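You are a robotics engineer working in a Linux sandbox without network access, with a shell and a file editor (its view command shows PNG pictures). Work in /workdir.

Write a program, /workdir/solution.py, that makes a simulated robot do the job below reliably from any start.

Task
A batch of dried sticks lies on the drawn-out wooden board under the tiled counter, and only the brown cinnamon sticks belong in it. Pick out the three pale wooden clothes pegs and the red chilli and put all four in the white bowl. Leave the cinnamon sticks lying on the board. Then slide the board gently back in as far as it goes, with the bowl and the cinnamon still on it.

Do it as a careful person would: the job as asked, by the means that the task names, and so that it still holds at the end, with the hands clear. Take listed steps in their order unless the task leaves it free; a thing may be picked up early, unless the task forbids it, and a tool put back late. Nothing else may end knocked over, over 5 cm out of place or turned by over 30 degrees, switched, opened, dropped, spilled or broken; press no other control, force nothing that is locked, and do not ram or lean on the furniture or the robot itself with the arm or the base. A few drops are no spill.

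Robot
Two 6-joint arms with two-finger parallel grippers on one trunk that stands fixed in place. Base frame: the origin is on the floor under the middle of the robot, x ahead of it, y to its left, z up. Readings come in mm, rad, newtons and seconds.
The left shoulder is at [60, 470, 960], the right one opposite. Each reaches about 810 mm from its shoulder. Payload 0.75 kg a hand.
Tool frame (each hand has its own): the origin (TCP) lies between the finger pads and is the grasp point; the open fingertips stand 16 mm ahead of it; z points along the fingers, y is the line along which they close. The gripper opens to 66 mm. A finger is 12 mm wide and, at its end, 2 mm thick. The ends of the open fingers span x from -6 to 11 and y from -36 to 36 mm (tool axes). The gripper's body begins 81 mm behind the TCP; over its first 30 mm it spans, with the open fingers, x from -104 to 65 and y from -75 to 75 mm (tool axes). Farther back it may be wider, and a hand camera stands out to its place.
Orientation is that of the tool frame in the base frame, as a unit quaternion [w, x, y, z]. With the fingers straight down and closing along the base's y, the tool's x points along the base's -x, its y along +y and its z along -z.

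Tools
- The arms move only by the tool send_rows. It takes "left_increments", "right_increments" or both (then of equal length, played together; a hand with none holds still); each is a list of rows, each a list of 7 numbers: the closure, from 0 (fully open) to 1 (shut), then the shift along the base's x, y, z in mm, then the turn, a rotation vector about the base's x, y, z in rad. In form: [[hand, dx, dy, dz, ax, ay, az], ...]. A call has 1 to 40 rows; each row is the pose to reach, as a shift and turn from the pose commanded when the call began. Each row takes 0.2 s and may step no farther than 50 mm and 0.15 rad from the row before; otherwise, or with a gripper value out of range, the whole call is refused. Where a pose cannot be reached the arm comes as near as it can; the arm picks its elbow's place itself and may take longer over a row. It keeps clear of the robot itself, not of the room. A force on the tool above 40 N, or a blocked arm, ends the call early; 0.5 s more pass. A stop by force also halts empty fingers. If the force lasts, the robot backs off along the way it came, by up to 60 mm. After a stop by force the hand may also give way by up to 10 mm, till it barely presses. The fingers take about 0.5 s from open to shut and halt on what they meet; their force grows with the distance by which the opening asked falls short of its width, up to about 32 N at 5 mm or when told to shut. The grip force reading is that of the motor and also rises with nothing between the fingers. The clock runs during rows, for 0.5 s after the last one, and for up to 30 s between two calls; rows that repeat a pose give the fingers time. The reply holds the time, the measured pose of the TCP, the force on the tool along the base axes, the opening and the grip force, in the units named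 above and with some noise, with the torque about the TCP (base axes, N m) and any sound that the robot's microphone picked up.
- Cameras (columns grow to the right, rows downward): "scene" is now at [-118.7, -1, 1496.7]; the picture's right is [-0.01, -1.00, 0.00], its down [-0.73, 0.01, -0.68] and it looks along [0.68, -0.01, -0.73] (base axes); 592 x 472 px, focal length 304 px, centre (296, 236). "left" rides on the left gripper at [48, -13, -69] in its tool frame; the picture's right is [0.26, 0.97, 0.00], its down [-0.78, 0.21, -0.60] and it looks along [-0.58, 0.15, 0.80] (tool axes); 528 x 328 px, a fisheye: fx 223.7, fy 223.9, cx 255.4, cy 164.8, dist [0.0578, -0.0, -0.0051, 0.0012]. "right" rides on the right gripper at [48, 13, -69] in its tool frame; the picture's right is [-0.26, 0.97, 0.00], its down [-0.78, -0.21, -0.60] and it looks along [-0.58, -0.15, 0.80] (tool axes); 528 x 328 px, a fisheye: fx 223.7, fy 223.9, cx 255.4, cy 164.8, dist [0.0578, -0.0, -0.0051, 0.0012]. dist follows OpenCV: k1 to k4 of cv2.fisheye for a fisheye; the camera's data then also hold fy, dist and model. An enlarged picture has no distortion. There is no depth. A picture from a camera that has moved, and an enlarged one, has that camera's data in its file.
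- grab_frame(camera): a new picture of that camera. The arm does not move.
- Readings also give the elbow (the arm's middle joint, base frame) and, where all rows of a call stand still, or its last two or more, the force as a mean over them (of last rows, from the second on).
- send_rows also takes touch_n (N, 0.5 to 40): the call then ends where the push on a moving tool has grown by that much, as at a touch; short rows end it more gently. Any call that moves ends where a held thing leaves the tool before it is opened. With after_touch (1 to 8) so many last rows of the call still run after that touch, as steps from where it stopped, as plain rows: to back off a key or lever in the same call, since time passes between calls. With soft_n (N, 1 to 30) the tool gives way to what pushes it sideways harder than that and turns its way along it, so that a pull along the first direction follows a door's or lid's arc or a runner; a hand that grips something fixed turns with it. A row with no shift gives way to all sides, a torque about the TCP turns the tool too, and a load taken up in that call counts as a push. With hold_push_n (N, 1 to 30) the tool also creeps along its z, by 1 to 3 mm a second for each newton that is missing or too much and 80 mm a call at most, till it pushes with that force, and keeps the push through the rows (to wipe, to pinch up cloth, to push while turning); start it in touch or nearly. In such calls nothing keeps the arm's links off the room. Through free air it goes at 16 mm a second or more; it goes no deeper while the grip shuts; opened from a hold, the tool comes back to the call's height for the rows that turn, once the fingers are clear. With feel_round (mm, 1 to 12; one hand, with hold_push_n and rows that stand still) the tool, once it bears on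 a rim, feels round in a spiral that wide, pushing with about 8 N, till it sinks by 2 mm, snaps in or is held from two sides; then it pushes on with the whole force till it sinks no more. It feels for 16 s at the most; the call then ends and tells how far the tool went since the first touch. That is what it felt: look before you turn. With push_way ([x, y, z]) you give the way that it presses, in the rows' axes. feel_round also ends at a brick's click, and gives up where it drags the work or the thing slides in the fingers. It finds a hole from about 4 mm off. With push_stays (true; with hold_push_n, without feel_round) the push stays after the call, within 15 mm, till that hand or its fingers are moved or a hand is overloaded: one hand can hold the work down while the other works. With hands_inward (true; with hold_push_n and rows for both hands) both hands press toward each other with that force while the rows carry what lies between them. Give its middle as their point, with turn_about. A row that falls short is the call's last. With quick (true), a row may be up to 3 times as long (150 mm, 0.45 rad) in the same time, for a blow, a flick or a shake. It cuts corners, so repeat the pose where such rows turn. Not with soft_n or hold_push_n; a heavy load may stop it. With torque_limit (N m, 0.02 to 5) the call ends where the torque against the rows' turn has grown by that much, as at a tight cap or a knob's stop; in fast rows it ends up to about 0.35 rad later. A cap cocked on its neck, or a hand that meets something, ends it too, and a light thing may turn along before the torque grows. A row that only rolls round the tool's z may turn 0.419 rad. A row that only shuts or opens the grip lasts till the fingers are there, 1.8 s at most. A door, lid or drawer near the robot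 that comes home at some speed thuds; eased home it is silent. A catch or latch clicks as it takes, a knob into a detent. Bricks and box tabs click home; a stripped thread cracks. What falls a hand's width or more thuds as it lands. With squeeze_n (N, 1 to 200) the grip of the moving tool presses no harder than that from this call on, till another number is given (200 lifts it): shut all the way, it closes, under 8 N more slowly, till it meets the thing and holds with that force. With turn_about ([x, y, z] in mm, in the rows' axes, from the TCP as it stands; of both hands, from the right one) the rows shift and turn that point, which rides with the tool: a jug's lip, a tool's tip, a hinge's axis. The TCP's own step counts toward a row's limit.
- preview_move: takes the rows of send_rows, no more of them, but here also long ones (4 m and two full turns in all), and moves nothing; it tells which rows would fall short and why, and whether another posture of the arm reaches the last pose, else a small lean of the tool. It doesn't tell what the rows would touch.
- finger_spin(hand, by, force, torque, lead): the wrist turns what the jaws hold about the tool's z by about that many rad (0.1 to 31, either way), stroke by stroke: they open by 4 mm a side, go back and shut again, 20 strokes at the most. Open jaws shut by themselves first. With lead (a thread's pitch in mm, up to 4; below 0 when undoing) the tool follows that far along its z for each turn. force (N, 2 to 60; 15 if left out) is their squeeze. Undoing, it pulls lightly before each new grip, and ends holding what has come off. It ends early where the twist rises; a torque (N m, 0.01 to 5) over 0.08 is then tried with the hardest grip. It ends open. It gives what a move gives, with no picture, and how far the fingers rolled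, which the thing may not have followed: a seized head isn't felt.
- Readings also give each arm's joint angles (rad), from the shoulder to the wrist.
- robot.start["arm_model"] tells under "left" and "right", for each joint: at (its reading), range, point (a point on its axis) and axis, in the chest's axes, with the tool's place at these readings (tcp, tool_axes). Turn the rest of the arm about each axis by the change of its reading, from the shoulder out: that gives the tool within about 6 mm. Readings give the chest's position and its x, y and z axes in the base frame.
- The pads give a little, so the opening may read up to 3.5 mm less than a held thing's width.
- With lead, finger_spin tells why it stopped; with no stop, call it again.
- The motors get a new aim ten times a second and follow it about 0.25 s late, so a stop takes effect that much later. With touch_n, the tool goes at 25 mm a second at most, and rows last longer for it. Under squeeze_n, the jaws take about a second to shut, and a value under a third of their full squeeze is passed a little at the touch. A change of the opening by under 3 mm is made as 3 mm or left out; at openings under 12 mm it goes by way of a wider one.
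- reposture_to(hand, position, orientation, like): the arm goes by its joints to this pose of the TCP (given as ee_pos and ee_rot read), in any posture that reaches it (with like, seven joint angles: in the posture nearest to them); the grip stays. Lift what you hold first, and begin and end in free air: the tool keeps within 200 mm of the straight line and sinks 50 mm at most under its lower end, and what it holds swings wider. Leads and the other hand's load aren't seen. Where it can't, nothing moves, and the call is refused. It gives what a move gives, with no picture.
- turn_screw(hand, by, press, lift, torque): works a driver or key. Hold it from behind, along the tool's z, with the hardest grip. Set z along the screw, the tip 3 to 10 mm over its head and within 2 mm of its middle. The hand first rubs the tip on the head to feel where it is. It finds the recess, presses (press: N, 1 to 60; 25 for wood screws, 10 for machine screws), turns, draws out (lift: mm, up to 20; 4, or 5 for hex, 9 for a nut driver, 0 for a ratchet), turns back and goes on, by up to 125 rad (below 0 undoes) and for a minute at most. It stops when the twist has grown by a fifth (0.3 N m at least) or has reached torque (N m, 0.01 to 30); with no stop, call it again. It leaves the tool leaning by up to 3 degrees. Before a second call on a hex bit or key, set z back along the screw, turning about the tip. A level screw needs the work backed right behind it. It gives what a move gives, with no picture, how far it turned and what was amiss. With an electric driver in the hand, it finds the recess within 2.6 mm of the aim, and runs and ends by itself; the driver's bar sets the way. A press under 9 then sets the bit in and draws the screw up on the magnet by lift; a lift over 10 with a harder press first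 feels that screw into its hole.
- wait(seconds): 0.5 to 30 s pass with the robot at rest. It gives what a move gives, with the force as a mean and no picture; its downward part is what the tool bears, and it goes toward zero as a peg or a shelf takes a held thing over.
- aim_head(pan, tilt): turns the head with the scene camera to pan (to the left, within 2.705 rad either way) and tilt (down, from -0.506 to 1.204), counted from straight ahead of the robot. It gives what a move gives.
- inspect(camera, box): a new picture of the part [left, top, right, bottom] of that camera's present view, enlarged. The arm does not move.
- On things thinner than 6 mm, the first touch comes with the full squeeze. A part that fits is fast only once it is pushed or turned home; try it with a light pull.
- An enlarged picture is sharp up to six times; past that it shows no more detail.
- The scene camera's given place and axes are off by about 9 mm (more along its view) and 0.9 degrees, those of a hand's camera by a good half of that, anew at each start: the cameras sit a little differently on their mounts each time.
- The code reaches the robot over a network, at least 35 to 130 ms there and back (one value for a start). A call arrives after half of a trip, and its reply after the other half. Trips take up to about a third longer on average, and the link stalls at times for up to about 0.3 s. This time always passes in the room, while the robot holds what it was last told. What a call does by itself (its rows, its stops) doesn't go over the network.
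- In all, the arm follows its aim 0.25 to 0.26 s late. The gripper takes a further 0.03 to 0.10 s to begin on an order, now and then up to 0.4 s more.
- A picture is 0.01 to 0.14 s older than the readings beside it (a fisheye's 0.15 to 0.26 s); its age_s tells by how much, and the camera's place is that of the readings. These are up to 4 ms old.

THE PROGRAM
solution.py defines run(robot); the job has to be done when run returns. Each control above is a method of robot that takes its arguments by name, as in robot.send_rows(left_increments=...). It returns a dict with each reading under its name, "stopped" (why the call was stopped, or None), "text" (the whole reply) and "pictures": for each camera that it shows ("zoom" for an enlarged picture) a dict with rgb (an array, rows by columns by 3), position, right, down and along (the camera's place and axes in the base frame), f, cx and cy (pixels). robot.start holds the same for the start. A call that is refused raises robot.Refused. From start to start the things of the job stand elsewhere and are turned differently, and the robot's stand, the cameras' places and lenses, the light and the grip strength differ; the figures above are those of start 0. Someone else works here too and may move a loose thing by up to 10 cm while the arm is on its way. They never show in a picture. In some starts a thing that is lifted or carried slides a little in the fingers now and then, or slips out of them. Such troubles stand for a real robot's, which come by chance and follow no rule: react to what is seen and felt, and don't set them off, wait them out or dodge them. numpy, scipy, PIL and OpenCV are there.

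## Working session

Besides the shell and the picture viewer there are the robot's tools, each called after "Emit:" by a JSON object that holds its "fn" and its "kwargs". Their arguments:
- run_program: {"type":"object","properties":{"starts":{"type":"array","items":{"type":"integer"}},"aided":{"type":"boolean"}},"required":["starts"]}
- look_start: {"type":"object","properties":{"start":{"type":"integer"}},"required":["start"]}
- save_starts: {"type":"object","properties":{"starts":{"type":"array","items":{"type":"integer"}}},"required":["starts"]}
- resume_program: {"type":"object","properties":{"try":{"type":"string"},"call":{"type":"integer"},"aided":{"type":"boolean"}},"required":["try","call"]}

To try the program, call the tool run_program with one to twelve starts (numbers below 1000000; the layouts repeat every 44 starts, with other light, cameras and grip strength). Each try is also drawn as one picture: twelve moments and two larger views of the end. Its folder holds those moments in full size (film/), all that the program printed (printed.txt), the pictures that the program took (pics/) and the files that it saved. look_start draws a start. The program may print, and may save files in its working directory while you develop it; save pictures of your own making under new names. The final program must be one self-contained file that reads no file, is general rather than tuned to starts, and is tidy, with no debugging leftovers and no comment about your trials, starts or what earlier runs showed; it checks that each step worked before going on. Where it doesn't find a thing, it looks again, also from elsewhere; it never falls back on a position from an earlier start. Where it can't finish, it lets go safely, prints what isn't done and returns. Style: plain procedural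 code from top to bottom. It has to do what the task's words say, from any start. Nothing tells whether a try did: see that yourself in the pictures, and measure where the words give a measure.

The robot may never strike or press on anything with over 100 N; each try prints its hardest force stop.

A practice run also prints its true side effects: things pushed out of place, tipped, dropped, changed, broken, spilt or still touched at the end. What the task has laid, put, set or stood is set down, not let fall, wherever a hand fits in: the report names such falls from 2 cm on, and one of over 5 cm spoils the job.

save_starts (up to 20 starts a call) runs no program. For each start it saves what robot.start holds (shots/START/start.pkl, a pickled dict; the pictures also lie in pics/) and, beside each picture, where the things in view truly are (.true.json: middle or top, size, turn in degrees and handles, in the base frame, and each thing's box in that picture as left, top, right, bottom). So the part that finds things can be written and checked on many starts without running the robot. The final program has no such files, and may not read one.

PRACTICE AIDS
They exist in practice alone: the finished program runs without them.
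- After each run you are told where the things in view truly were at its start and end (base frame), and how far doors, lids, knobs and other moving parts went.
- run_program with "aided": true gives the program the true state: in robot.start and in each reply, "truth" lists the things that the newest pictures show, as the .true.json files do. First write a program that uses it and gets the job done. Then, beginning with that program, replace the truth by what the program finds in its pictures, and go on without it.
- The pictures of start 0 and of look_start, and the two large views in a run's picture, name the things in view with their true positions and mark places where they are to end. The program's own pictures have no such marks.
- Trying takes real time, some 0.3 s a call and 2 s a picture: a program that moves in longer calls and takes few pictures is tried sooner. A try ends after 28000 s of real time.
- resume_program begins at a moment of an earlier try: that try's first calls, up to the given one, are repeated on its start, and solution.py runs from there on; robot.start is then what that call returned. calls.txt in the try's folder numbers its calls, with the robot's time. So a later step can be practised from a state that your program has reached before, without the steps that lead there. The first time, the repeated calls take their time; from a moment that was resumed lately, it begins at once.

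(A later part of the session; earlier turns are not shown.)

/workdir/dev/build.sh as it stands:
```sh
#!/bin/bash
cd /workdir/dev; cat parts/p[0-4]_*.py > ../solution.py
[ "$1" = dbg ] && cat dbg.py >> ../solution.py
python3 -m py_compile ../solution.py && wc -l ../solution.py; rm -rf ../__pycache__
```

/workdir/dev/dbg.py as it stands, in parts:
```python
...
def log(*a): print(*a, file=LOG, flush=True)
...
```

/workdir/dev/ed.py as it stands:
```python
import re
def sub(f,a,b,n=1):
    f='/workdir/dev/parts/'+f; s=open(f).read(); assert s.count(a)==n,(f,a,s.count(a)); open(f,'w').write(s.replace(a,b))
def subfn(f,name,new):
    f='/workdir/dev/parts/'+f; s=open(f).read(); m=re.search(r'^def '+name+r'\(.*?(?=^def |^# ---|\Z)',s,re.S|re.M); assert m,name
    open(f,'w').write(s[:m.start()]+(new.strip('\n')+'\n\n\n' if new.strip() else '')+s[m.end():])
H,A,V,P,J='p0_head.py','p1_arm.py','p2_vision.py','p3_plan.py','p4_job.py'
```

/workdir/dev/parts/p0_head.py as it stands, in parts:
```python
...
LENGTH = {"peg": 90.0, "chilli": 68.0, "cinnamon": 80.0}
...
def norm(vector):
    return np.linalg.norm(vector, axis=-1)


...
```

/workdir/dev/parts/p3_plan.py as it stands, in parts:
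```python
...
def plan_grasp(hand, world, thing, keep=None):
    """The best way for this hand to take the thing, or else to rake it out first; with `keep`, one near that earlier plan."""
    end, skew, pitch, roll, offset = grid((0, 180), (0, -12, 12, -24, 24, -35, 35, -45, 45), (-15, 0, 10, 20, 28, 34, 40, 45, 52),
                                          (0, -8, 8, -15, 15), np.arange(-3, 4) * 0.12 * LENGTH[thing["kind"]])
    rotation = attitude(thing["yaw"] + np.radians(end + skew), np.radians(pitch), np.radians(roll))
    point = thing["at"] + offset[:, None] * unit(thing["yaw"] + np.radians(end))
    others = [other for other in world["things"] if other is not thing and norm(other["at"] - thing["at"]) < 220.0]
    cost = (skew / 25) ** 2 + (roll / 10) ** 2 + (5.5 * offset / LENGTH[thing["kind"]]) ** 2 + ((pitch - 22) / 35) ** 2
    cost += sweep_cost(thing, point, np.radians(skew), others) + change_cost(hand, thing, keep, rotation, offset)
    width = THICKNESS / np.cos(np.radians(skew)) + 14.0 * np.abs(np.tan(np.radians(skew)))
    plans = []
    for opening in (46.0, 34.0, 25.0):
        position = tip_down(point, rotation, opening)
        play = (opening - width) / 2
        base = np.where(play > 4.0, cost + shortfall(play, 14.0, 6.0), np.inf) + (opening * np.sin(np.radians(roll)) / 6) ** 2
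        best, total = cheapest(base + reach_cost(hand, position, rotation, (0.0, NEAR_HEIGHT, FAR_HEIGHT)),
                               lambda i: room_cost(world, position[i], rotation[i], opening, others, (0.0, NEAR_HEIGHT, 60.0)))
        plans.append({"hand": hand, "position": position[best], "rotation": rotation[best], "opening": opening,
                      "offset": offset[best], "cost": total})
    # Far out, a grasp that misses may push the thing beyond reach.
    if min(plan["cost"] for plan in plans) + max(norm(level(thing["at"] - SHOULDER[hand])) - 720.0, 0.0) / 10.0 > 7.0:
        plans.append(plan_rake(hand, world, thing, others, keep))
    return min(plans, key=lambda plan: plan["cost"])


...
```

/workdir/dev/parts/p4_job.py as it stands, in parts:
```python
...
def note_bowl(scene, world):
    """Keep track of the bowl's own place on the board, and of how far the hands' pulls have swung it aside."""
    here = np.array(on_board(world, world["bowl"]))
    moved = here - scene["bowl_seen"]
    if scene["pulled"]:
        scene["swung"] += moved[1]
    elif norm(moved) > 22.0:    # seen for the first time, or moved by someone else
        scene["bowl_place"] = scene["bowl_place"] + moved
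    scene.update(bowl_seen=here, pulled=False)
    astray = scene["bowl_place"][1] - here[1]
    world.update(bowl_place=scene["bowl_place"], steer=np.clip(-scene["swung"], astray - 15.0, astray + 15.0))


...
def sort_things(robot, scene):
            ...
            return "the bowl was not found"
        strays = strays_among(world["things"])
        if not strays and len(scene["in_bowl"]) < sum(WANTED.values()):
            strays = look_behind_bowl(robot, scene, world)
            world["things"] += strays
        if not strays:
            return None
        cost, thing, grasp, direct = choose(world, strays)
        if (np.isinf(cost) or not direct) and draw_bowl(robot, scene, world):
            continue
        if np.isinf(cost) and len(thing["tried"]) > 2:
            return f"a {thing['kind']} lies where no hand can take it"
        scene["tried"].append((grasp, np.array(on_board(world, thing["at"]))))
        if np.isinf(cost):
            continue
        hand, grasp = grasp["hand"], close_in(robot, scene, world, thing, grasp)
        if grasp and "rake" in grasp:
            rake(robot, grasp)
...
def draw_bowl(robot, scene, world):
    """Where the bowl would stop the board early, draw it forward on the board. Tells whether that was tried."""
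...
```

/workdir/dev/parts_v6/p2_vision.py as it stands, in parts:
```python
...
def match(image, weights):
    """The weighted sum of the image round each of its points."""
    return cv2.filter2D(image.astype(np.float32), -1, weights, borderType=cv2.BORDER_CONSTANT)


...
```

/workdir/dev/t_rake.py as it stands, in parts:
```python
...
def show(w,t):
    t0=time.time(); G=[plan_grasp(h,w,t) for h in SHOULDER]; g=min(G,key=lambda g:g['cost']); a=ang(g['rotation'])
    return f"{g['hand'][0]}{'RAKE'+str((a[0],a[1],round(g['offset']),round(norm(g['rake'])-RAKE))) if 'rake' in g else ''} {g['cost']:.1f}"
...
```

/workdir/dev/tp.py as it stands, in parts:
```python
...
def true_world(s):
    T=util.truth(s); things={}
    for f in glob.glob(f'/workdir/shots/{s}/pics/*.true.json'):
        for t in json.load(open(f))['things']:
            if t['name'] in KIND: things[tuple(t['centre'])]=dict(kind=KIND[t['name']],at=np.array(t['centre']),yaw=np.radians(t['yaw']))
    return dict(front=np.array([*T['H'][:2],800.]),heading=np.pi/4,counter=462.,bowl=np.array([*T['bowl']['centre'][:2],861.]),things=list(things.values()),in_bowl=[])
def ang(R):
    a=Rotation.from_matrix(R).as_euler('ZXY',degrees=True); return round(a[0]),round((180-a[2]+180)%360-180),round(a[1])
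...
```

```bash
cd /workdir/dev; cp -r parts parts_v7; python3 - <<'EOF'
from ed import *
sub(J,"elif norm(moved) > 22.0:    # seen for the first time, or moved by someone else","elif norm(moved) > 38.0:    # seen for the first time, or moved by more than a finger's nudge")
sub(P,"""    cost = (skew / 25) ** 2 + (roll / 10) ** 2 + (5.5 * offset / LENGTH[thing["kind"]]) ** 2 + ((pitch - 22) / 35) ** 2
""","""    share = offset / LENGTH[thing["kind"]]    # a thing taken by its very end springs out of the fingers
    cost = (skew / 25) ** 2 + (roll / 10) ** 2 + (5.5 * share) ** 2 + (share / 0.28) ** 8 + ((pitch - 22) / 35) ** 2
""")
sub(J,"""        if (np.isinf(cost) or not direct) and draw_bowl(robot, scene, world):
""","""        hindered = np.isinf(cost) or grasp["cost"] > 12.0 or not (direct or "rake" in grasp)
        if hindered and draw_bowl(robot, scene, world):
""")
EOF
./build.sh dbg; cat tp.py | head -40
cat > t_l12.py <<'EOF'
exec(open('/workdir/dev/t_rake.py').read().split("if __name__")[0])
w=true_world(12); w['in_bowl']=['chilli','peg','peg']; print(w['bowl'])
w['things']=[dict(x,tried=[]) for x in w['things'] if x['kind']=='cinnamon']
for b in ((690,85),(566,-30),(508,-88),(480,-115)):
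    w['bowl']=np.array([*b,861.])
    for p,ys in (((670,-64),(98,)),((640,-107),(60,98,130)),((625,-95),(60,98,130))):
        for y in ys:
            t=dict(kind='peg',at=np.array([*p,806.]),yaw=np.radians(y),tried=[]); ww=dict(w,things=w['things']+[t])
            g=plan_grasp('right',ww,t); print(b,p,y,show(ww,t),ang(g['rotation']),g['offset'])
EOF
python3 t_l12.py
```

```text
1391 ../solution.py
import sys,time,pickle,json,glob; sys.path.insert(0,'/workdir/dev')
import util
exec(''.join(open(f'/workdir/dev/parts/{n}.py').read() for n in('p0_head','p1_arm','p2_vision','p3_plan','p4_job')))
KIND={'dolly peg':'peg','dried chilli':'chilli','cinnamon stick':'cinnamon'}
def true_world(s):
    T=util.truth(s); things={}
    for f in glob.glob(f'/workdir/shots/{s}/pics/*.true.json'):
        for t in json.load(open(f))['things']:
            if t['name'] in KIND: things[tuple(t['centre'])]=dict(kind=KIND[t['name']],at=np.array(t['centre']),yaw=np.radians(t['yaw']))
    return dict(front=np.array([*T['H'][:2],800.]),heading=np.pi/4,counter=462.,bowl=np.array([*T['bowl']['centre'][:2],861.]),things=list(things.values()),in_bowl=[])
def ang(R):
    a=Rotation.from_matrix(R).as_euler('ZXY',degrees=True); return round(a[0]),round((180-a[2]+180)%360-180),round(a[1])
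import re
def seen_worlds():
    W={}
    for d in sorted(glob.glob('/workdir/runs/0[2-9]*_start*')):
        s=int(d.split('start')[1])
        try: R=[r for r in pickle.load(open(d+'/rec.pkl','rb'))['rec'] if r['name']=='find_things']
        except Exception: continue
        if not R or int(d.split('/')[-1][:3])<21: continue
        w=R[0]['args'][1]; w['things']=[dict(t,tried=[]) for t in R[0]['result'] if t['fit']>SURE_FIT[t['kind']]]
        w['in_bowl']=[]; w['offset']=np.zeros(3)
        tw=true_world(s%44); shift_world(w,level(tw['bowl']-w['bowl']))
        W[s%44]=w
    return dict(sorted(W.items()))
if __name__=='__main__':
  for s in map(int,sys.argv[1:] or range(44)):
    w=true_world(s); t0=time.time(); o=[]
    w['in_bowl']=['chilli']
    rel={h:plan_release(h,w,hold_of('peg',attitude(0.,.45),0.)) for h in SHOULDER}
    o.append('rel '+' '.join(f"{h[0]}{r['cost']:.1f}" for h,r in rel.items()))
    for t in w['things']:
        if t['kind']=='cinnamon': continue
        g={h:plan_grasp(h,w,t) for h in SHOULDER}; b=min(g.values(),key=lambda p:p['cost'])
        a=ang(b['rotation'])
        o.append(f"{t['kind'][0]} {g['left']['cost']:.1f}/{g['right']['cost']:.1f} (s{(a[0]-np.degrees(t['yaw'])+90)%180-90:.0f} p{a[1]} r{a[2]} o{b['offset']:.0f} w{b['opening']:.0f})")
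    goal=w['front']+58*board_axes(w)[0]
    o.append('rim '+' '.join(f"{plan_rim_grasp(h,w,goal)['cost']:.1f}" for h in SHOULDER))
    w['bowl']=goal; w['things']=[t for t in w['things'] if t['kind']=='cinnamon']
    p=plan_push('left',w,320); o.append(f"push {p['cost']:.1f} v{on_board(w,p['position'])[1]:.0f} {ang(p['rotation'])[:2]}")Traceback (most recent call last):
  File "/workdir/dev/t_l12.py", line 1, in <module>
    exec(open('/workdir/dev/t_rake.py').read().split("if __name__")[0])
    ~~~~^^^^^^^^^^^^^^^^^^^^^^^^^^^^^^^^^^^^^^^^^^^^^^^^^^^^^^^^^^^^^^^
  File "<string>", line 1
    exec(open('/workdir/dev/tp.py').read().split("
                                                 ^
SyntaxError: unterminated string literal (detected at line 1)
```

```bash
cd /workdir/dev; sed -i '1s/.*/exec(open("\/workdir\/dev\/t_rake.py").read().split("if __name__==")[0])/' t_l12.py; python3 t_l12.py
```

```text
[682. 102. 861.]
(690, 85) (670, -64) 98 rRAKE(49, 52, -22, 24) 2.2 (49, 52, 0) -21.599999999999998
(690, 85) (640, -107) 60 r 0.1 (60, 34, 0) 0.0
(690, 85) (640, -107) 98 r 1.5 (74, 45, 0) 0.0
(690, 85) (640, -107) 130 r 4.0 (-15, 45, 0) 0.0
(690, 85) (625, -95) 60 r 0.1 (60, 34, 0) 0.0
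(690, 85) (625, -95) 98 r 1.2 (74, 40, 0) 0.0
(690, 85) (625, -95) 130 r 3.5 (-15, 45, 0) 0.0
(566, -30) (670, -64) 98 r 10.6 (63, 52, 0) -21.599999999999998
(566, -30) (640, -107) 60 r 2.4 (72, 45, 0) -10.799999999999999
(566, -30) (640, -107) 98 r 2.3 (74, 45, 0) -10.799999999999999
(566, -30) (640, -107) 130 rRAKE(62, 52, -32, 16) 7.1 (62, 52, 0) -32.4
(566, -30) (625, -95) 60 r 3.7 (84, 45, 0) -21.599999999999998
(566, -30) (625, -95) 98 r 4.0 (86, 45, -8) -10.799999999999999
(566, -30) (625, -95) 130 r 9.0 (85, 45, -8) -21.599999999999998
(508, -88) (670, -64) 98 r 9.8 (63, 52, 0) -21.599999999999998
(508, -88) (640, -107) 60 r 2.4 (72, 45, 0) 0.0
(508, -88) (640, -107) 98 r 2.9 (74, 45, 0) -10.799999999999999
(508, -88) (640, -107) 130 rRAKE(77, 52, -22, 8) 7.6 (77, 52, 0) -21.599999999999998
(508, -88) (625, -95) 60 r 7.1 (72, 52, 8) 0.0
(508, -88) (625, -95) 98 r 6.2 (86, 52, 0) -10.799999999999999
(508, -88) (625, -95) 130 r 11.2 (85, 52, 0) -10.799999999999999
(480, -115) (670, -64) 98 r 8.5 (63, 52, 0) -21.599999999999998
(480, -115) (640, -107) 60 r 3.0 (60, 28, 0) -10.799999999999999
(480, -115) (640, -107) 98 r 2.0 (74, 45, 0) -10.799999999999999
(480, -115) (640, -107) 130 rRAKE(77, 52, -22, 8) 6.2 (77, 52, 0) -21.599999999999998
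(480, -115) (625, -95) 60 r 2.9 (84, 45, 0) -10.799999999999999
(480, -115) (625, -95) 98 r 3.2 (86, 40, -8) -10.799999999999999
(480, -115) (625, -95) 130 rRAKE(79, 52, -32, 8) 7.4 (79, 52, 0) -32.4
```

Emit:
{"fn": "run_program", "kwargs": {"starts": [188,232,276,320,221,285,304,265,329,348], "aided": true}}

```text
start 188: the program ran to its end; ended at 367 s after 251 calls; force stops 0; side effects: none; picture: runs/034_start188/film.png
truly, at the start (base frame, mm): dried chilli middle [527.0, 49.0, 806.0], turned -147.0 degrees; soup bowl middle [682.0, 102.0, 830.0], turned -45.0 degrees; dolly peg middle [583.0, 215.0, 805.0], turned -45.0 degrees; dolly peg middle [618.0, 251.0, 805.0], turned -45.0 degrees; dolly peg middle [670.0, -64.0, 805.0], turned 98.0 degrees; pull-out board middle [728.0, 144.0, 786.0], slid to 200.0 (shut 0.0, open 200.0)
truly, at the end (base frame, mm): dried chilli middle [704.0, 132.0, 810.0], turned 118.0 degrees; soup bowl middle [709.0, 135.0, 830.0], turned -50.0 degrees; dolly peg middle [712.0, 136.0, 822.0], turned -60.0 degrees; dolly peg middle [699.0, 130.0, 823.0], turned -62.0 degrees; dolly peg middle [712.0, 137.0, 832.0], turned 38.0 degrees; pull-out board middle [944.0, 360.0, 786.0], slid to -105.7 (shut 0.0, open 200.0)
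truly, parts that move: pull-out board slides from 0 (shut) to 200 (open) mm: 200 at the start, -105.7 to 200 on the way, -105.7 at the end
#45 close_in None
The board is in as far as the bowl allows, about 16 mm short of its own stop.
calls 251 clock 367.1 real 987

start 232: the program ran to its end; ended at 530 s after 312 calls; force stops 0; side effects: bowl was pushed out of place; picture: runs/034_start232/film.png
truly, at the start (base frame, mm): dried chilli middle [527.0, 49.0, 806.0], turned -147.0 degrees; soup bowl middle [682.0, 102.0, 830.0], turned -45.0 degrees; dolly peg middle [583.0, 215.0, 805.0], turned -45.0 degrees; dolly peg middle [618.0, 250.0, 805.0], turned -45.0 degrees; dolly peg middle [670.0, -64.0, 805.0], turned 98.0 degrees; pull-out board middle [728.0, 144.0, 786.0], slid to 200.0 (shut 0.0, open 200.0)
truly, at the end (base frame, mm): dried chilli middle [498.0, -83.0, 810.0], turned 141.0 degrees; soup bowl middle [492.0, -89.0, 830.0], turned -55.0 degrees; dolly peg middle [498.0, -83.0, 822.0], turned -37.0 degrees; dolly peg middle [494.0, -80.0, 833.0], turned -39.0 degrees; dolly peg middle [722.0, -105.0, 805.0], turned 111.0 degrees; pull-out board middle [728.0, 144.0, 786.0], slid to 200.0 (shut 0.0, open 200.0)
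truly, parts that move: pull-out board slides from 0 (shut) to 200 (open) mm: 200 at the start, 199.9 to 200 on the way, 200 at the end
#100 close_in None
#120 pick None
#141 rake None
#163 rake None
#231 rake None
#250 pick None
#269 pick None
#290 pick None
#308 pick None
Not done: a peg lies where no hand can take it, so the board stays out.
calls 312 clock 529.9 real 1461

start 276: the program ran to its end; ended at 338 s after 224 calls; force stops 0; side effects: dried chilli was let fall 3 cm into its place; picture: runs/034_start276/film.png
truly, at the start (base frame, mm): dried chilli middle [527.0, 49.0, 806.0], turned -147.0 degrees; soup bowl middle [682.0, 102.0, 830.0], turned -45.0 degrees; dolly peg middle [583.0, 215.0, 805.0], turned -45.0 degrees; dolly peg middle [618.0, 250.0, 805.0], turned -45.0 degrees; dolly peg middle [670.0, -64.0, 805.0], turned 98.0 degrees; pull-out board middle [728.0, 144.0, 786.0], slid to 200.0 (shut 0.0, open 200.0)
truly, at the end (base frame, mm): dried chilli middle [706.0, 128.0, 810.0], turned 158.0 degrees; soup bowl middle [709.0, 135.0, 830.0], turned -42.0 degrees; dolly peg middle [706.0, 126.0, 822.0], turned -19.0 degrees; dolly peg middle [710.0, 138.0, 822.0], turned -19.0 degrees; dolly peg middle [701.0, 145.0, 833.0], turned 44.0 degrees; pull-out board middle [943.0, 359.0, 786.0], slid to -104.7 (shut 0.0, open 200.0)
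truly, parts that move: pull-out board slides from 0 (shut) to 200 (open) mm: 200 at the start, -104.7 to 200 on the way, -104.7 at the end
The board is in as far as the bowl allows, about 17 mm short of its own stop.
calls 224 clock 338.0 real 913

start 320: the program ran to its end; ended at 410 s after 276 calls; force stops 0; side effects: none; picture: runs/034_start320/film.png
truly, at the start (base frame, mm): dried chilli middle [527.0, 49.0, 806.0], turned -147.0 degrees; soup bowl middle [682.0, 102.0, 830.0], turned -45.0 degrees; dolly peg middle [583.0, 215.0, 805.0], turned -45.0 degrees; dolly peg middle [618.0, 250.0, 805.0], turned -45.0 degrees; dolly peg middle [670.0, -64.0, 805.0], turned 98.0 degrees; pull-out board middle [728.0, 144.0, 786.0], slid to 200.0 (shut 0.0, open 200.0)
truly, at the end (base frame, mm): dried chilli middle [702.0, 129.0, 810.0], turned 147.0 degrees; soup bowl middle [706.0, 135.0, 830.0], turned -38.0 degrees; dolly peg middle [703.0, 129.0, 822.0], turned -31.0 degrees; dolly peg middle [702.0, 143.0, 819.0], turned -31.0 degrees; dolly peg middle [703.0, 157.0, 827.0], turned -23.0 degrees; pull-out board middle [952.0, 368.0, 786.0], slid to -117.3 (shut 0.0, open 200.0)
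truly, parts that move: pull-out board slides from 0 (shut) to 200 (open) mm: 200 at the start, -117.3 to 200 on the way, -117.3 at the end
calls 276 clock 410.2 real 1205

start 221: the program ran to its end; ended at 654 s after 371 calls; force stops 2, the hardest at 40 N; side effects: peg on the floor; picture: runs/034_start221/film.png
truly, at the start (base frame, mm): dried chilli middle [487.0, 46.0, 806.0], turned 46.0 degrees; soup bowl middle [615.0, -48.0, 830.0], turned 54.0 degrees; dolly peg middle [501.0, 117.0, 805.0], turned -38.0 degrees; dolly peg middle [593.0, 91.0, 805.0], turned 49.0 degrees; dolly peg middle [706.0, -169.0, 805.0], turned -45.0 degrees; pull-out board middle [763.0, 179.0, 786.0], slid to 200.0 (shut 0.0, open 200.0)
truly, at the end (base frame, mm): dried chilli middle [804.0, 144.0, 810.0], turned 44.0 degrees; soup bowl middle [801.0, 143.0, 830.0], turned 62.0 degrees; dolly peg middle [802.0, 142.0, 822.0], turned -147.0 degrees; dolly peg middle [797.0, 137.0, 833.0], turned 36.0 degrees; dolly peg middle [828.0, -56.0, 5.0], turned -176.0 degrees; pull-out board middle [981.0, 397.0, 786.0], slid to -107.7 (shut 0.0, open 200.0)
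truly, parts that move: pull-out board slides from 0 (shut) to 200 (open) mm: 200 at the start, -107.7 to 200 on the way, -107.7 at the end
#44 close_in None
#65 pick None
#84 pick None
#110 pick None
#159 lay_on_board None
#209 pick None
#238 lay_on_board None
#286 heard: thud, thud
#287 pick None
#301 look_behind_bowl []
#313 look_behind_bowl []
Only 3 things were laid in the bowl, but no other peg or chilli is to be seen on the board.
#341 stopped in row 4 (left hand): the force on the tool passed its limit at 40 N (the readings
#343 stopped in row 6 (left hand): the force on the tool passed its limit at 40 N (the readings
The board is in as far as the bowl allows, about 11 mm short of its own stop.
calls 371 clock 654.3 real 1696

start 285: the program ran to its end; ended at 344 s after 228 calls; force stops 0; side effects: dried chilli was let fall 3 cm into its place; picture: runs/034_start285/film.png
truly, at the start (base frame, mm): dried chilli middle [483.0, 91.0, 806.0], turned 139.0 degrees; soup bowl middle [690.0, 110.0, 830.0], turned -45.0 degrees; dolly peg middle [496.0, 180.0, 805.0], turned 127.0 degrees; dolly peg middle [626.0, 259.0, 805.0], turned -45.0 degrees; dolly peg middle [682.0, -120.0, 805.0], turned 95.0 degrees; pull-out board middle [763.0, 179.0, 786.0], slid to 200.0 (shut 0.0, open 200.0)
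truly, at the end (base frame, mm): dried chilli middle [724.0, 143.0, 810.0], turned 143.0 degrees; soup bowl middle [721.0, 140.0, 830.0], turned -49.0 degrees; dolly peg middle [722.0, 129.0, 818.0], turned 145.0 degrees; dolly peg middle [725.0, 149.0, 822.0], turned -28.0 degrees; dolly peg middle [718.0, 136.0, 831.0], turned 46.0 degrees; pull-out board middle [959.0, 375.0, 786.0], slid to -76.6 (shut 0.0, open 200.0)
truly, parts that move: pull-out board slides from 0 (shut) to 200 (open) mm: 200 at the start, -76.6 to 200 on the way, -76.6 at the end
#41 close_in None
The board is in as far as the bowl allows, about 41 mm short of its own stop.
calls 228 clock 344.2 real 1006

start 304: the program ran to its end; ended at 342 s after 220 calls; force stops 0; side effects: none; picture: runs/034_start304/film.png
truly, at the start (base frame, mm): dried chilli middle [508.0, 64.0, 806.0], turned -56.0 degrees; soup bowl middle [672.0, 93.0, 830.0], turned -45.0 degrees; dolly peg middle [573.0, 206.0, 805.0], turned -45.0 degrees; dolly peg middle [513.0, 194.0, 805.0], turned -25.0 degrees; dolly peg middle [714.0, -136.0, 805.0], turned 163.0 degrees; pull-out board middle [763.0, 180.0, 786.0], slid to 200.0 (shut 0.0, open 200.0)
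truly, at the end (base frame, mm): dried chilli middle [709.0, 114.0, 810.0], turned -37.0 degrees; soup bowl middle [708.0, 117.0, 830.0], turned -50.0 degrees; dolly peg middle [707.0, 115.0, 833.0], turned -32.0 degrees; dolly peg middle [709.0, 116.0, 822.0], turned -33.0 degrees; dolly peg middle [685.0, 85.0, 858.0], turned -148.0 degrees; pull-out board middle [935.0, 352.0, 786.0], slid to -43.3 (shut 0.0, open 200.0)
truly, parts that move: pull-out board slides from 0 (shut) to 200 (open) mm: 200 at the start, -43.3 to 200 on the way, -43.3 at the end
The board is in as far as the bowl allows, about 73 mm short of its own stop.
calls 220 clock 342.3 real 942

start 265: the program ran to its end; ended at 615 s after 375 calls; force stops 0; side effects: none; picture: runs/034_start265/film.png
truly, at the start (base frame, mm): dried chilli middle [487.0, 46.0, 806.0], turned 46.0 degrees; soup bowl middle [615.0, -48.0, 830.0], turned 54.0 degrees; dolly peg middle [501.0, 117.0, 805.0], turned -38.0 degrees; dolly peg middle [593.0, 91.0, 805.0], turned 49.0 degrees; dolly peg middle [706.0, -169.0, 805.0], turned -45.0 degrees; pull-out board middle [763.0, 179.0, 786.0], slid to 200.0 (shut 0.0, open 200.0)
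truly, at the end (base frame, mm): dried chilli middle [795.0, 143.0, 810.0], turned -9.0 degrees; soup bowl middle [796.0, 150.0, 830.0], turned 39.0 degrees; dolly peg middle [796.0, 142.0, 823.0], turned 178.0 degrees; dolly peg middle [796.0, 154.0, 822.0], turned -2.0 degrees; dolly peg middle [789.0, 141.0, 834.0], turned 21.0 degrees; pull-out board middle [980.0, 396.0, 786.0], slid to -106.5 (shut 0.0, open 200.0)
truly, parts that move: pull-out board slides from 0 (shut) to 200 (open) mm: 200 at the start, -106.5 to 200 on the way, -106.5 at the end
#52 rake None
#111 stopped in row 7 (right hand): the held thing left the tool; the commanded pose is now the
#111 pick None
#121 close_in None
#171 pick None
#190 pick None
#210 pick None
#228 pick None
#255 close_in None
The board is in as far as the bowl allows, about 14 mm short of its own stop.
calls 375 clock 615.2 real 1524

start 329: the program ran to its end; ended at 331 s after 217 calls; force stops 0; side effects: dolly peg was let fall 3 cm into its place; picture: runs/034_start329/film.png
truly, at the start (base frame, mm): dried chilli middle [483.0, 91.0, 806.0], turned 139.0 degrees; soup bowl middle [690.0, 110.0, 830.0], turned -45.0 degrees; dolly peg middle [496.0, 180.0, 805.0], turned 127.0 degrees; dolly peg middle [626.0, 259.0, 805.0], turned -45.0 degrees; dolly peg middle [682.0, -120.0, 805.0], turned 95.0 degrees; pull-out board middle [763.0, 179.0, 786.0], slid to 200.0 (shut 0.0, open 200.0)
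truly, at the end (base frame, mm): dried chilli middle [711.0, 142.0, 810.0], turned 155.0 degrees; soup bowl middle [715.0, 147.0, 830.0], turned -36.0 degrees; dolly peg middle [715.0, 150.0, 822.0], turned 155.0 degrees; dolly peg middle [710.0, 137.0, 823.0], turned -22.0 degrees; dolly peg middle [706.0, 139.0, 834.0], turned 31.0 degrees; pull-out board middle [953.0, 369.0, 786.0], slid to -68.5 (shut 0.0, open 200.0)
truly, parts that move: pull-out board slides from 0 (shut) to 200 (open) mm: 200 at the start, -68.5 to 200 on the way, -68.5 at the end
#120 close_in None
The board is in as far as the bowl allows, about 55 mm short of its own stop.
calls 217 clock 331.1 real 961

start 348: the program ran to its end; ended at 337 s after 222 calls; force stops 0; side effects: none; picture: runs/034_start348/film.png
truly, at the start (base frame, mm): dried chilli middle [508.0, 64.0, 806.0], turned -56.0 degrees; soup bowl middle [672.0, 93.0, 830.0], turned -45.0 degrees; dolly peg middle [573.0, 206.0, 805.0], turned -45.0 degrees; dolly peg middle [513.0, 194.0, 805.0], turned -25.0 degrees; dolly peg middle [714.0, -136.0, 805.0], turned 163.0 degrees; pull-out board middle [763.0, 180.0, 786.0], slid to 200.0 (shut 0.0, open 200.0)
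truly, at the end (base frame, mm): dried chilli middle [695.0, 127.0, 810.0], turned -12.0 degrees; soup bowl middle [697.0, 129.0, 830.0], turned -24.0 degrees; dolly peg middle [689.0, 127.0, 833.0], turned -10.0 degrees; dolly peg middle [697.0, 128.0, 822.0], turned -10.0 degrees; dolly peg middle [685.0, 123.0, 844.0], turned -104.0 degrees; pull-out board middle [942.0, 358.0, 786.0], slid to -52.3 (shut 0.0, open 200.0)
truly, parts that move: pull-out board slides from 0 (shut) to 200 (open) mm: 200 at the start, -52.3 to 200 on the way, -52.3 at the end
#10 close_in None
The board is in as far as the bowl allows, about 66 mm short of its own stop.
calls 222 clock 337.1 real 988
```

```bash
cd /workdir; cat > dev/lp.sh <<'EOF'
#!/bin/bash
# the story of the pegs in a run: choices, outcomes and true places
python3 - "$1" "${2:-0}" <<'PY'
import re,sys,numpy as np
last=None;n=0;pl={}
def plan(l):
    m=re.findall(r'\{hand=(\w)\w+ position=\[\s*(\S+)\s+(\S+)\s+\S+?\s*\] rotation=\((.*?)\) opening=(\d+)\S* offset=(\S+)( rake=\[.*?\])? cost=([^}]+)\}',l)
    if not m: return 'None'
    h,x,y,r,o,f,k,c=m[-1]; return f"{h} ({r}) w{o} o{float(f):.0f}{re.sub(' +',' ',k)} c{c}"
def at(l):
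    m=re.search(r'kind=(\w+) at=\[\s*(\S+)\s+(\S+).*?yaw=(\S+) fit=([\d.]+)',l); return f"{m[1]}({float(m[2]):.0f},{float(m[3]):.0f}) y{np.degrees(float(m[4]))%180:.0f} f{m[5]}"
for l in open(sys.argv[1]+'/log.txt'):
    m=re.match(r'   #(\d+) ',l)
    if m: n=int(m[1])
    if 'TRUTH' in l:
        t=' '.join(f"{k[0]}({x},{y}{',z'+z if int(z)>808 and k!='bowl' else ''})y{float(a)%180:.0f}" for k,x,y,z,a in re.findall(r'(peg|chilli|bowl)\[(\d+), (-?\d+), (\d+)\](-?[\d.]+)',l) if k=='bowl' or int(z)<809)
    if n<int(sys.argv[2]): continue
    if l.startswith('< choose'): print(f"#{n} TRUE",t); print('    choose',at(l),plan(l),'direct' if l.rstrip().endswith('True]') else 'relay')
    if l.startswith('< judge_sag'): print('      sag',l.split()[-1],end='')
    if l.startswith('< find_again'): print('  ',at(l),end='')
    if l.startswith('< close_in'): print('\n      close_in',plan(l))
    if l.startswith('< lower'): low=l.split()[-1]
    if l.startswith(('< pick','< rake')): print(f'      #{n}',l.split()[1],'FAIL' if 'pick None' in l else '','low',round(float(low)-14))
    if l.startswith(('< hook_bowl','< lay_on','< put_in')): print(f'      #{n}',l[2:].strip())
PY
EOF
chmod +x dev/lp.sh; dev/lp.sh runs/034_start232 90
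```

```text
      #92 put_in_bowl True
#94 TRUE b(682,102)y135 p(670,-64)y98
    choose peg(680,-65) y97 f0.73 r (48, 52, 0) w46 o22 rake=[-37.4 -41.7 -0. ] c3.08 relay
      sag -1.37   peg(654,-63) y95 f0.81   peg(653,-73) y95 f0.75   peg(679,-110) y95 f0.57
      close_in None
#103 TRUE b(682,102)y135 p(710,-107)y98
    choose peg(719,-108) y96 f0.71 r (44, 52, 0) w46 o32 rake=[-34.7 -33.2 -0. ] c5.71 relay
      sag 0.47   peg(691,-105) y93 f0.78   peg(688,-110) y93 f0.74   peg(684,-126) y94 f0.60   peg(689,-131) y93 f0.69
      close_in r (58, 45, 0) w46 o0 c4.66
      #120 pick FAIL low -2
#125 TRUE b(682,102)y135 p(711,-107)y99
    choose peg(710,-107) y98 f0.72 r (44, 52, 0) w46 o32 rake=[-40.2 -39. -0. ] c6.22 relay
      sag -0.63   peg(693,-104) y93 f0.79   peg(692,-107) y93 f0.73   peg(690,-113) y92 f0.68
      close_in r (45, 52, 0) w46 o32 rake=[-51. -50.9 -0. ] c4.59
      #141 rake  low -4
#145 TRUE b(682,102)y135 p(716,-106)y104
    choose peg(707,-107) y103 f0.74 r (14, 52, 0) w46 o0 rake=[-46.5 -11.9 -0. ] c8.71 relay
      sag -4.45   peg(716,-129) y100 f0.65   peg(714,-123) y99 f0.64   peg(710,-115) y100 f0.59   peg(711,-118) y99 f0.61
      close_in r (13, 52, 0) w46 o11 rake=[-54.6 -12.6 -0. ] c7.63
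      #163 rake  low -3
#167 TRUE b(682,102)y135 p(720,-104)y109
    choose peg(718,-107) y108 f0.74 r (29, 45, 0) w46 o22 rake=[-35. -19.3 -0. ] c14.54 relay
      #186 hook_bowl True
#191 TRUE b(571,-25)y118 p(720,-104)y109
    choose peg(720,-108) y107 f0.75 r (44, 52, 0) w46 o22 rake=[-28.9 -27.7 -0. ] c15.15 direct
      #210 hook_bowl True
#214 TRUE b(492,-89)y125 p(720,-104)y109
    choose peg(720,-107) y108 f0.79 r (44, 52, 0) w46 o22 rake=[-28.9 -27.7 -0. ] c15.66 direct
      sag -2.70   peg(704,-100) y105 f0.67   peg(704,-107) y104 f0.66   peg(705,-109) y104 f0.61
      close_in r (44, 52, 0) w46 o22 rake=[-40. -39.2 -0. ] c11.88
      #231 rake  low -4
#235 TRUE b(492,-89)y125 p(721,-104)y109
    choose peg(720,-107) y108 f0.80 r (44, 52, 0) w46 o22 rake=[-28.9 -27.7 -0. ] c19.65 direct
      sag -2.34   peg(704,-102) y104 f0.50   peg(705,-104) y105 f0.70   peg(705,-107) y104 f0.63
      close_in r (59, 52, -8) w46 o0 c10.90
      #250 pick FAIL low -1
#254 TRUE b(492,-89)y125 p(721,-104)y109
    choose peg(718,-106) y109 f0.79 r (44, 52, 0) w46 o22 rake=[-28.8 -27.7 -0. ] c23.13 direct
      sag -2.81   peg(706,-98) y105 f0.57   peg(707,-107) y106 f0.68   peg(707,-108) y104 f0.69
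      close_in r (59, 52, -8) w46 o0 c11.63
      #269 pick FAIL low -1
#273 TRUE b(492,-89)y125 p(721,-104)y109
    choose peg(706,-106) y109 f0.78 r (64, 45, -15) w46 o0 c13.97 direct
      sag -7.76   peg(708,-107) y105 f0.82   peg(714,-99) y105 f0.85   peg(717,-100) y105 f0.80   peg(718,-100) y105 f0.84
      close_in r (60, 52, -15) w46 o-11 c18.18
      #290 pick FAIL low -1
#294 TRUE b(492,-89)y125 p(722,-105)y111
    choose peg(715,-107) y111 f0.77 r (44, 52, 0) w46 o22 rake=[-28.8 -27.8 -0. ] c26.67 direct
      sag -5.53   peg(708,-98) y105 f0.74   peg(713,-100) y105 f0.76   peg(714,-106) y105 f0.73
      close_in r (60, 52, -15) w46 o0 c17.92
      #308 pick FAIL low -2
#312 TRUE b(492,-89)y125 p(722,-105)y111
    choose peg(712,-105) y111 f0.79 l (-69, -15, 0) w46 o-32 cinf direct
```

```bash
cd /workdir; dev/lp.sh runs/034_start221 35; dev/lp.sh runs/034_start265 35
```

```text
#37 TRUE b(611,-54)y56 p(501,117)y142 p(593,91)y49 p(706,-169)y135
    choose peg(501,105) y141 f0.91 r (38, 52, 0) w46 o-11 rake=[-50.8 -39. -0. ] c2.63 direct
      sag 2.77   peg(511,106) y145 f0.90   peg(504,104) y145 f0.90   peg(463,88) y19 f0.05
      close_in None
#48 TRUE b(611,-54)y56 p(579,174)y149 p(593,91)y49 p(706,-169)y135
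    choose peg(593,78) y49 f0.86 r (25, 52, 0) w46 o-22 c7.66 direct
      sag 7.80   peg(591,74) y46 f0.83   peg(582,75) y45 f0.84   peg(578,81) y46 f0.58   peg(577,81) y48 f0.68
      close_in r (24, 52, 0) w46 o-22 c6.99
      #65 pick FAIL low 3
#69 TRUE b(612,-54)y56 p(580,175)y149 p(617,104)y39 p(707,-169)y135
    choose peg(702,-186) y137 f0.55 r (2, 34, 8) w46 o11 c7.66 direct
      sag 1.33   peg(698,-180) y136 f0.70   peg(700,-179) y134 f0.73   peg(701,-176) y135 f0.73
      close_in r (0, 34, 8) w46 o11 c8.56
      #84 pick FAIL low 0
#88 TRUE b(612,-53)y56 p(580,175)y149 p(617,104)y39 p(711,-163)y133
    choose peg(702,-178) y136 f0.57 r (-8, 40, 8) w46 o22 c10.16 direct
      sag 5.44   peg(701,-177) y135 f0.82   peg(702,-175) y134 f0.81   peg(704,-175) y132 f0.65   peg(704,-178) y132 f0.63
      close_in r (-2, 34, 8) w46 o22 c11.12
      #110 pick FAIL low 1
#114 TRUE b(612,-54)y56 p(580,174)y149 p(617,104)y39 p(714,-160)y133
    choose peg(580,164) y148 f0.91 l (-32, 20, 0) w46 o0 c0.00 relay
      #130 hook_bowl True
#134 TRUE b(584,-75)y62 p(580,174)y149 p(616,104)y39 p(714,-160)y133
    choose peg(580,164) y147 f0.92 l (-32, 20, 0) w46 o0 c0.00 relay
      sag 1.61   peg(575,173) y147 f0.93   peg(571,175) y147 f0.93   peg(570,175) y147 f0.92
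      close_in l (-33, 20, 0) w46 o0 c0.00
      #147 pick  low 4
      #159 lay_on_board None
#162 TRUE b(584,-75)y62 p(454,104)y65 p(616,103)y39 p(713,-161)y133
    choose peg(450,96) y63 f0.87 r (63, 34, 0) w46 o0 c0.12 direct
      sag -7.30   peg(456,99) y65 f0.91   peg(456,100) y65 f0.93   peg(456,101) y66 f0.95
      close_in r (66, 34, 0) w46 o0 c0.12
      #178 pick  low -2
      #193 put_in_bowl True
#195 TRUE b(584,-75)y62 p(616,103)y39 p(713,-161)y133
    choose peg(719,-186) y135 f0.55 r (-1, 40, 8) w46 o22 c10.30 direct
      sag 1.95   peg(708,-174) y132 f0.67   peg(707,-172) y132 f0.66   peg(708,-171) y133 f0.65
      close_in r (-2, 40, 8) w46 o22 c9.75
      #209 pick FAIL low 0
#214 TRUE b(584,-75)y62 p(616,103)y39 p(717,-150)y140
    choose peg(613,95) y38 f0.88 l (14, 45, 0) w46 o11 c2.00 relay
      sag 6.85   peg(605,87) y36 f0.90   peg(603,89) y36 f0.91   peg(600,91) y36 f0.93
      close_in l (12, 40, 0) w46 o11 c1.77
      #227 pick  low 6
      #238 lay_on_board None
#240 TRUE b(584,-75)y62 p(504,79)y23 p(717,-150)y140
    choose peg(500,70) y22 f0.93 r (22, 40, 0) w46 o0 c0.26 direct
      sag -1.57   peg(515,67) y22 f0.92   peg(509,69) y23 f0.91   peg(508,71) y22 f0.90
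      close_in r (22, 40, 0) w46 o0 c0.47
      #254 pick  low 2
      #268 put_in_bowl True
#270 TRUE b(584,-75)y62 p(717,-150)y140
    choose peg(724,-173) y139 f0.57 r (-6, 45, 15) w34 o32 c27.94 direct
      sag -7.40   peg(732,-170) y139 f0.69   peg(724,-162) y139 f0.50   peg(723,-157) y139 f0.52
      close_in r (4, 45, 15) w46 o32 c29.82
      #287 pick FAIL low -12
      #36 put_in_bowl True
#38 TRUE b(609,-53)y55 p(501,117)y142 p(593,91)y49 p(706,-169)y135
    choose peg(498,108) y143 f0.92 r (38, 52, 0) w46 o-11 rake=[-50.5 -39.3 -0. ] c2.63 direct
      sag 0.65   peg(505,110) y144 f0.81   peg(502,108) y144 f0.82   peg(500,109) y146 f0.84
      close_in r (38, 52, 0) w46 o-11 rake=[-44.4 -34.1 -0. ] c2.73
      #52 rake  low 9
#56 TRUE b(609,-53)y55 p(452,72)y140 p(593,91)y49 p(706,-169)y135
    choose peg(452,61) y142 f0.93 r (107, 40, 0) w46 o11 c3.40 direct
      sag -7.58   peg(449,63) y142 f0.73   peg(450,68) y143 f0.88   peg(452,71) y143 f0.90   peg(452,75) y143 f0.92
      close_in r (108, 40, -8) w46 o11 c4.73
      #76 pick  low -1
      #93 put_in_bowl True
#96 TRUE b(608,-55)y55 p(594,92)y49 p(707,-169)y135
    choose peg(594,85) y50 f0.93 r (27, 52, 0) w46 o-22 c9.40 direct
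      sag 1.50   peg(594,83) y49 f0.88   peg(590,84) y50 f0.87   peg(588,87) y51 f0.75
      close_in r (27, 52, 0) w46 o-22 c8.31
      #111 pick FAIL low 2
#114 TRUE b(613,-57)y58 p(590,83)y27 p(707,-168)y135
    choose peg(590,76) y28 f0.94 r (28, 52, 0) w46 o-22 c6.05 direct
      sag -1.56   peg(599,78) y26 f0.94   peg(594,78) y27 f0.94Traceback (most recent call last):
  File "<stdin>", line 17, in <module>
  File "<stdin>", line 8, in at
TypeError: 'NoneType' object is not subscriptable
```

```bash
cd /workdir; python3 dev/t_pick.py 21 | awk '{for(i=1;i<=NF;i++) if($i ~ /^skew=/){s=substr($i,6)+0; if(s>=30||s<=-30) print}}' | sed -e 's/kind=//' -e 's/hand=//' -e 's/along=\[.*, \(-\?[0-9]*\)\] sag/along=\1 sag/' | cut -c1-150
```

```text
021_start49 ok  peg r p=45 r=-8 skew=-45 op=46 off=0.00 cost=6.92 true=[427 127] along=4 sag=None low=4 shut=11.00
021_start65 ok  peg r p=45 r=-8 skew=-34 op=46 off=0.00 cost=4.11 true=[ 682 -119] along=19 sag=None low=10 shut=11.50
021_start67 BAD peg r p=40 r=-15 skew=-45 op=46 off=0.00 cost=8.86 true=[ 663 -129] along=1 sag=None low=6 shut=0.00
021_start67 ok  peg r p=45 r=-8 skew=-45 op=46 off=-21.60 cost=7.93 true=[ 668 -125] along=4 sag=None low=7 shut=11.30
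021_start75 ok  peg r p=40 r=8 skew=45 op=46 off=10.80 cost=6.69 true=[ 667 -132] along=2 sag=None low=0 shut=11.50
021_start77 ok  peg r p=40 r=8 skew=45 op=46 off=10.80 cost=6.52 true=[ 639 -101] along=16 sag=None low=2 shut=11.00
023_start111 ok  chilli r p=40 r=0 skew=35 op=46 off=0.00 cost=2.52 true=[437  40] along=0 sag=None low=1 shut=11.50
023_start111 ok  peg r p=34 r=8 skew=35 op=34 off=21.60 cost=12.27 true=[ 654 -138] along=0 sag=None low=0 shut=11.00
023_start45 ok  peg r p=34 r=8 skew=45 op=46 off=10.80 cost=9.24 true=[ 682 -151] along=8 sag=None low=-1 shut=11.10
024_start64 ok  peg r p=20 r=0 skew=35 op=46 off=10.80 cost=2.83 true=[ 605 -187] along=6 sag=None low=4 shut=11.30
024_start64 ok  peg l p=40 r=0 skew=35 op=46 off=0.00 cost=2.62 true=[576  85] along=6 sag=None low=-3 shut=11.10
026_start69 ok  peg r p=28 r=8 skew=35 op=46 off=10.80 cost=4.58 true=[ 643 -148] along=3 sag=None low=1 shut=11.10
026_start70 ok  chilli r p=45 r=0 skew=35 op=46 off=0.00 cost=2.82 true=[507  45] along=2 sag=None low=3 shut=11.70
026_start70 ok  peg r p=34 r=8 skew=45 op=46 off=10.80 cost=9.18 true=[ 702 -162] along=-7 sag=None low=0 shut=11.20
026_start74 ok  peg r p=45 r=0 skew=35 op=46 off=10.80 cost=3.23 true=[ 685 -148] along=-14 sag=None low=3 shut=11.10
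026_start84 ok  peg r p=45 r=0 skew=35 op=46 off=-10.80 cost=3.91 true=[ 713 -136] along=13 sag=None low=10 shut=11.00
027_start89 BAD peg r p=40 r=15 skew=45 op=46 off=10.80 cost=12.76 true=[ 727 -147] along=-9 sag=None low=-2 shut=0.00
027_start89 BAD peg r p=52 r=15 skew=35 op=46 off=21.60 cost=26.36 true=[ 729 -145] along=1 sag=None low=2 shut=0.00
027_start89 BAD peg r p=45 r=15 skew=35 op=46 off=21.60 cost=24.35 true=[ 728 -147] along=0 sag=None low=-2 shut=0.00
027_start93 ok  chilli r p=34 r=0 skew=35 op=46 off=0.00 cost=2.37 true=[511 -68] along=-7 sag=None low=4 shut=11.50
027_start93 ok  peg r p=45 r=-8 skew=-45 op=46 off=0.00 cost=8.31 true=[427 127] along=3 sag=None low=4 shut=10.80
028_start100 ok  peg r p=45 r=0 skew=-35 op=46 off=-21.60 cost=7.99 true=[670 -64] along=-8 sag=None low=-2 shut=11.10
028_start108 ok  peg l p=40 r=0 skew=35 op=46 off=0.00 cost=2.51 true=[576  85] along=-11 sag=None low=-3 shut=11.10
028_start109 BAD peg r p=45 r=-8 skew=-34 op=46 off=-10.80 cost=7.12 true=[ 682 -120] along=31 sag=None low=19 shut=0.00
028_start109 BAD peg r p=45 r=0 skew=-35 op=46 off=0.00 cost=2.85 true=[ 661 -121] along=27 sag=None low=22 shut=0.00
028_start110 ok  peg r p=45 r=0 skew=35 op=46 off=-10.80 cost=3.88 true=[ 624 -102] along=1 sag=None low=3 shut=11.20
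028_start97 BAD peg r p=52 r=0 skew=-35 op=46 off=-32.40 cost=13.71 true=[718 -93] along=24 sag=None low=14 shut=0.00
028_start97 ok  peg r p=45 r=0 skew=-35 op=46 off=-21.60 cost=5.72 true=[ 705 -100] along=16 sag=None low=4 shut=11.20
029_start141 ok  peg r p=52 r=0 skew=-35 op=46 off=-32.40 cost=11.67 true=[719 -93] along=19 sag=None low=5 shut=11.20
029_start144 ok  peg r p=52 r=0 skew=-35 op=46 off=-32.40 cost=10.60 true=[670 -64] along=12 sag=None low=0 shut=11.00
029_start153 BAD peg r p=45 r=-8 skew=-35 op=46 off=-21.60 cost=6.54 true=[ 682 -120] along=28 sag=None low=19 shut=0.00
029_start153 BAD peg r p=45 r=-8 skew=-35 op=46 off=-10.80 cost=5.11 true=[ 675 -123] along=24 sag=None low=19 shut=0.00
029_start153 BAD peg r p=45 r=0 skew=-35 op=46 off=-10.80 cost=3.30 true=[ 666 -126] along=25 sag=None low=22 shut=0.00
029_start172 ok  peg r p=45 r=0 skew=35 op=46 off=-21.60 cost=5.34 true=[ 713 -139] along=27 sag=None low=9 shut=11.00
030_start109 ok  peg r p=45 r=0 skew=-35 op=46 off=-10.80 cost=3.23 true=[ 682 -120] along=4 sag=10.4 low=12 shut=11.20
030_start133 BAD peg r p=40 r=8 skew=45 op=46 off=21.60 cost=11.03 true=[ 706 -169] along=-3 sag=1.26 low=-1 shut=0.00
030_start133 ok  peg r p=34 r=8 skew=35 op=46 off=10.80 cost=5.53 true=[ 704 -181] along=-2 sag=-1.42 low=-10 shut=11.00
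030_start135 ok  peg r p=40 r=8 skew=35 op=46 off=10.80 cost=4.77 true=[ 695 -170] along=6 sag=-3.79 low=2 shut=11.00
030_start153 ok  peg r p=45 r=0 skew=-35 op=46 off=-10.80 cost=3.25 true=[ 682 -119] along=8 sag=13.77 low=11 shut=11.10
030_start89 ok  peg r p=40 r=8 skew=46 op=46 off=10.80 cost=9.63 true=[ 706 -169] along=0 sag=-6.48 low=-3 shut=11.50
030_start97 ok  peg r p=52 r=0 skew=-34 op=46 off=-21.60 cost=10.26 true=[719 -93] along=13 sag=4.5 low=5 shut=11.20
031_start185 BAD peg r p=52 r=0 skew=-35 op=46 off=-32.40 cost=11.38 true=[719 -93] along=15 sag=2.86 low=5 shut=0.00
031_start188 ok  chilli l p=45 r=0 skew=35 op=46 off=-8.16 cost=5.56 true=[527  49] along=1 sag=None low=8 shut=11.20
031_start188 ok  peg r p=52 r=0 skew=-35 op=46 off=-10.80 cost=7.27 true=[670 -64] along=6 sag=0.03 low=-1 shut=11.20
031_start198 ok  peg r p=45 r=0 skew=35 op=46 off=-10.80 cost=4.26 true=[ 624 -101] along=3 sag=0.54 low=3 shut=11.30
031_start216 ok  peg r p=45 r=0 skew=35 op=46 off=-21.60 cost=6.02 true=[ 713 -136] along=28 sag=4.25 low=10 shut=11.20
032_start188 ok  chilli l p=45 r=0 skew=35 op=46 off=-8.16 cost=4.26 true=[527  49] along=1 sag=None low=8 shut=11.60
033_start188 ok  chilli l p=45 r=0 skew=35 op=46 off=-8.16 cost=4.61 true=[522  45] along=-2 sag=None low=8 shut=11.20
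033_start188 ok  peg r p=52 r=0 skew=-35 op=46 off=-32.40 cost=11.66 true=[670 -64] along=22 sag=-3.11 low=0 shut=11.20
033_start216 ok  peg r p=45 r=0 skew=35 op=46 off=-10.80 cost=5.04 true=[ 713 -136] along=21 sag=7.38 low=10 shut=11.20
033_start232 ok  chilli l p=45 r=0 skew=-35 op=46 off=0.00 cost=3.58 true=[556  -3] along=10 sag=None low=3 shut=11.20
034_start188 ok  peg r p=45 r=-8 skew=-35 op=46 off=-10.80 cost=5.74 true=[670 -64] along=2 sag=0.78 low=-4 shut=11.20
034_start221 BAD peg r p=34 r=8 skew=45 op=46 off=10.80 cost=8.56 true=[ 707 -169] along=-5 sag=1.33 low=0 shut=0.00
034_start221 BAD peg r p=34 r=8 skew=46 op=46 off=21.60 cost=11.12 true=[ 711 -163] along=-9 sag=5.44 low=1 shut=0.00
034_start221 BAD peg r p=40 r=8 skew=45 op=46 off=21.60 cost=9.75 true=[ 713 -161] along=-4 sag=1.95 low=0 shut=0.00
034_start221 BAD peg r p=45 r=15 skew=45 op=46 off=32.40 cost=29.82 true=[ 717 -150] along=7 sag=-7.4 low=-12 shut=0.00
034_start232 BAD peg r p=45 r=0 skew=-35 op=46 off=0.00 cost=4.66 true=[ 710 -107] along=-14 sag=0.47 low=-2 shut=0.00
034_start232 BAD peg r p=52 r=-8 skew=-45 op=46 off=0.00 cost=10.90 true=[ 721 -104] along=-8 sag=-2.34 low=-1 shut=0.00
034_start232 BAD peg r p=52 r=-8 skew=-45 op=46 off=0.00 cost=11.63 true=[ 721 -104] along=-10 sag=-2.81 low=-1 shut=0.00
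034_start232 BAD peg r p=52 r=-15 skew=-45 op=46 off=-10.80 cost=18.18 true=[ 721 -104] along=3 sag=-7.76 low=-1 shut=0.00
034_start232 BAD peg r p=52 r=-15 skew=-45 op=46 off=0.00 cost=17.92 true=[ 722 -105] along=0 sag=-5.53 low=-2 shut=0.00
034_start265 ok  peg r p=40 r=-8 skew=-35 op=46 off=10.80 cost=4.73 true=[452  72] along=0 sag=-7.58 low=-1 shut=10.80
034_start265 BAD peg r p=34 r=8 skew=45 op=46 off=10.80 cost=9.95 true=[ 707 -168] along=-11 sag=3.73 low=-1 shut=0.00
034_start265 BAD peg r p=34 r=8 skew=44 op=46 off=10.80 cost=8.07 true=[ 699 -177] along=-11 sag=2.16 low=-1 shut=0.00
034_start265 BAD peg r p=34 r=8 skew=45 op=46 off=21.60 cost=9.43 true=[ 701 -171] along=-13 sag=6.51 low=-1 shut=0.00
034_start265 BAD peg r p=34 r=15 skew=35 op=34 off=10.80 cost=9.84 true=[ 698 -161] along=-4 sag=-2.43 low=-1 shut=0.00
034_start276 ok  peg r p=45 r=0 skew=-35 op=46 off=-10.80 cost=6.45 true=[670 -64] along=0 sag=-7.0 low=-2 shut=11.20
034_start320 ok  peg r p=45 r=-8 skew=-35 op=46 off=-10.80 cost=6.11 true=[670 -64] along=5 sag=-2.33 low=-4 shut=11.00
```

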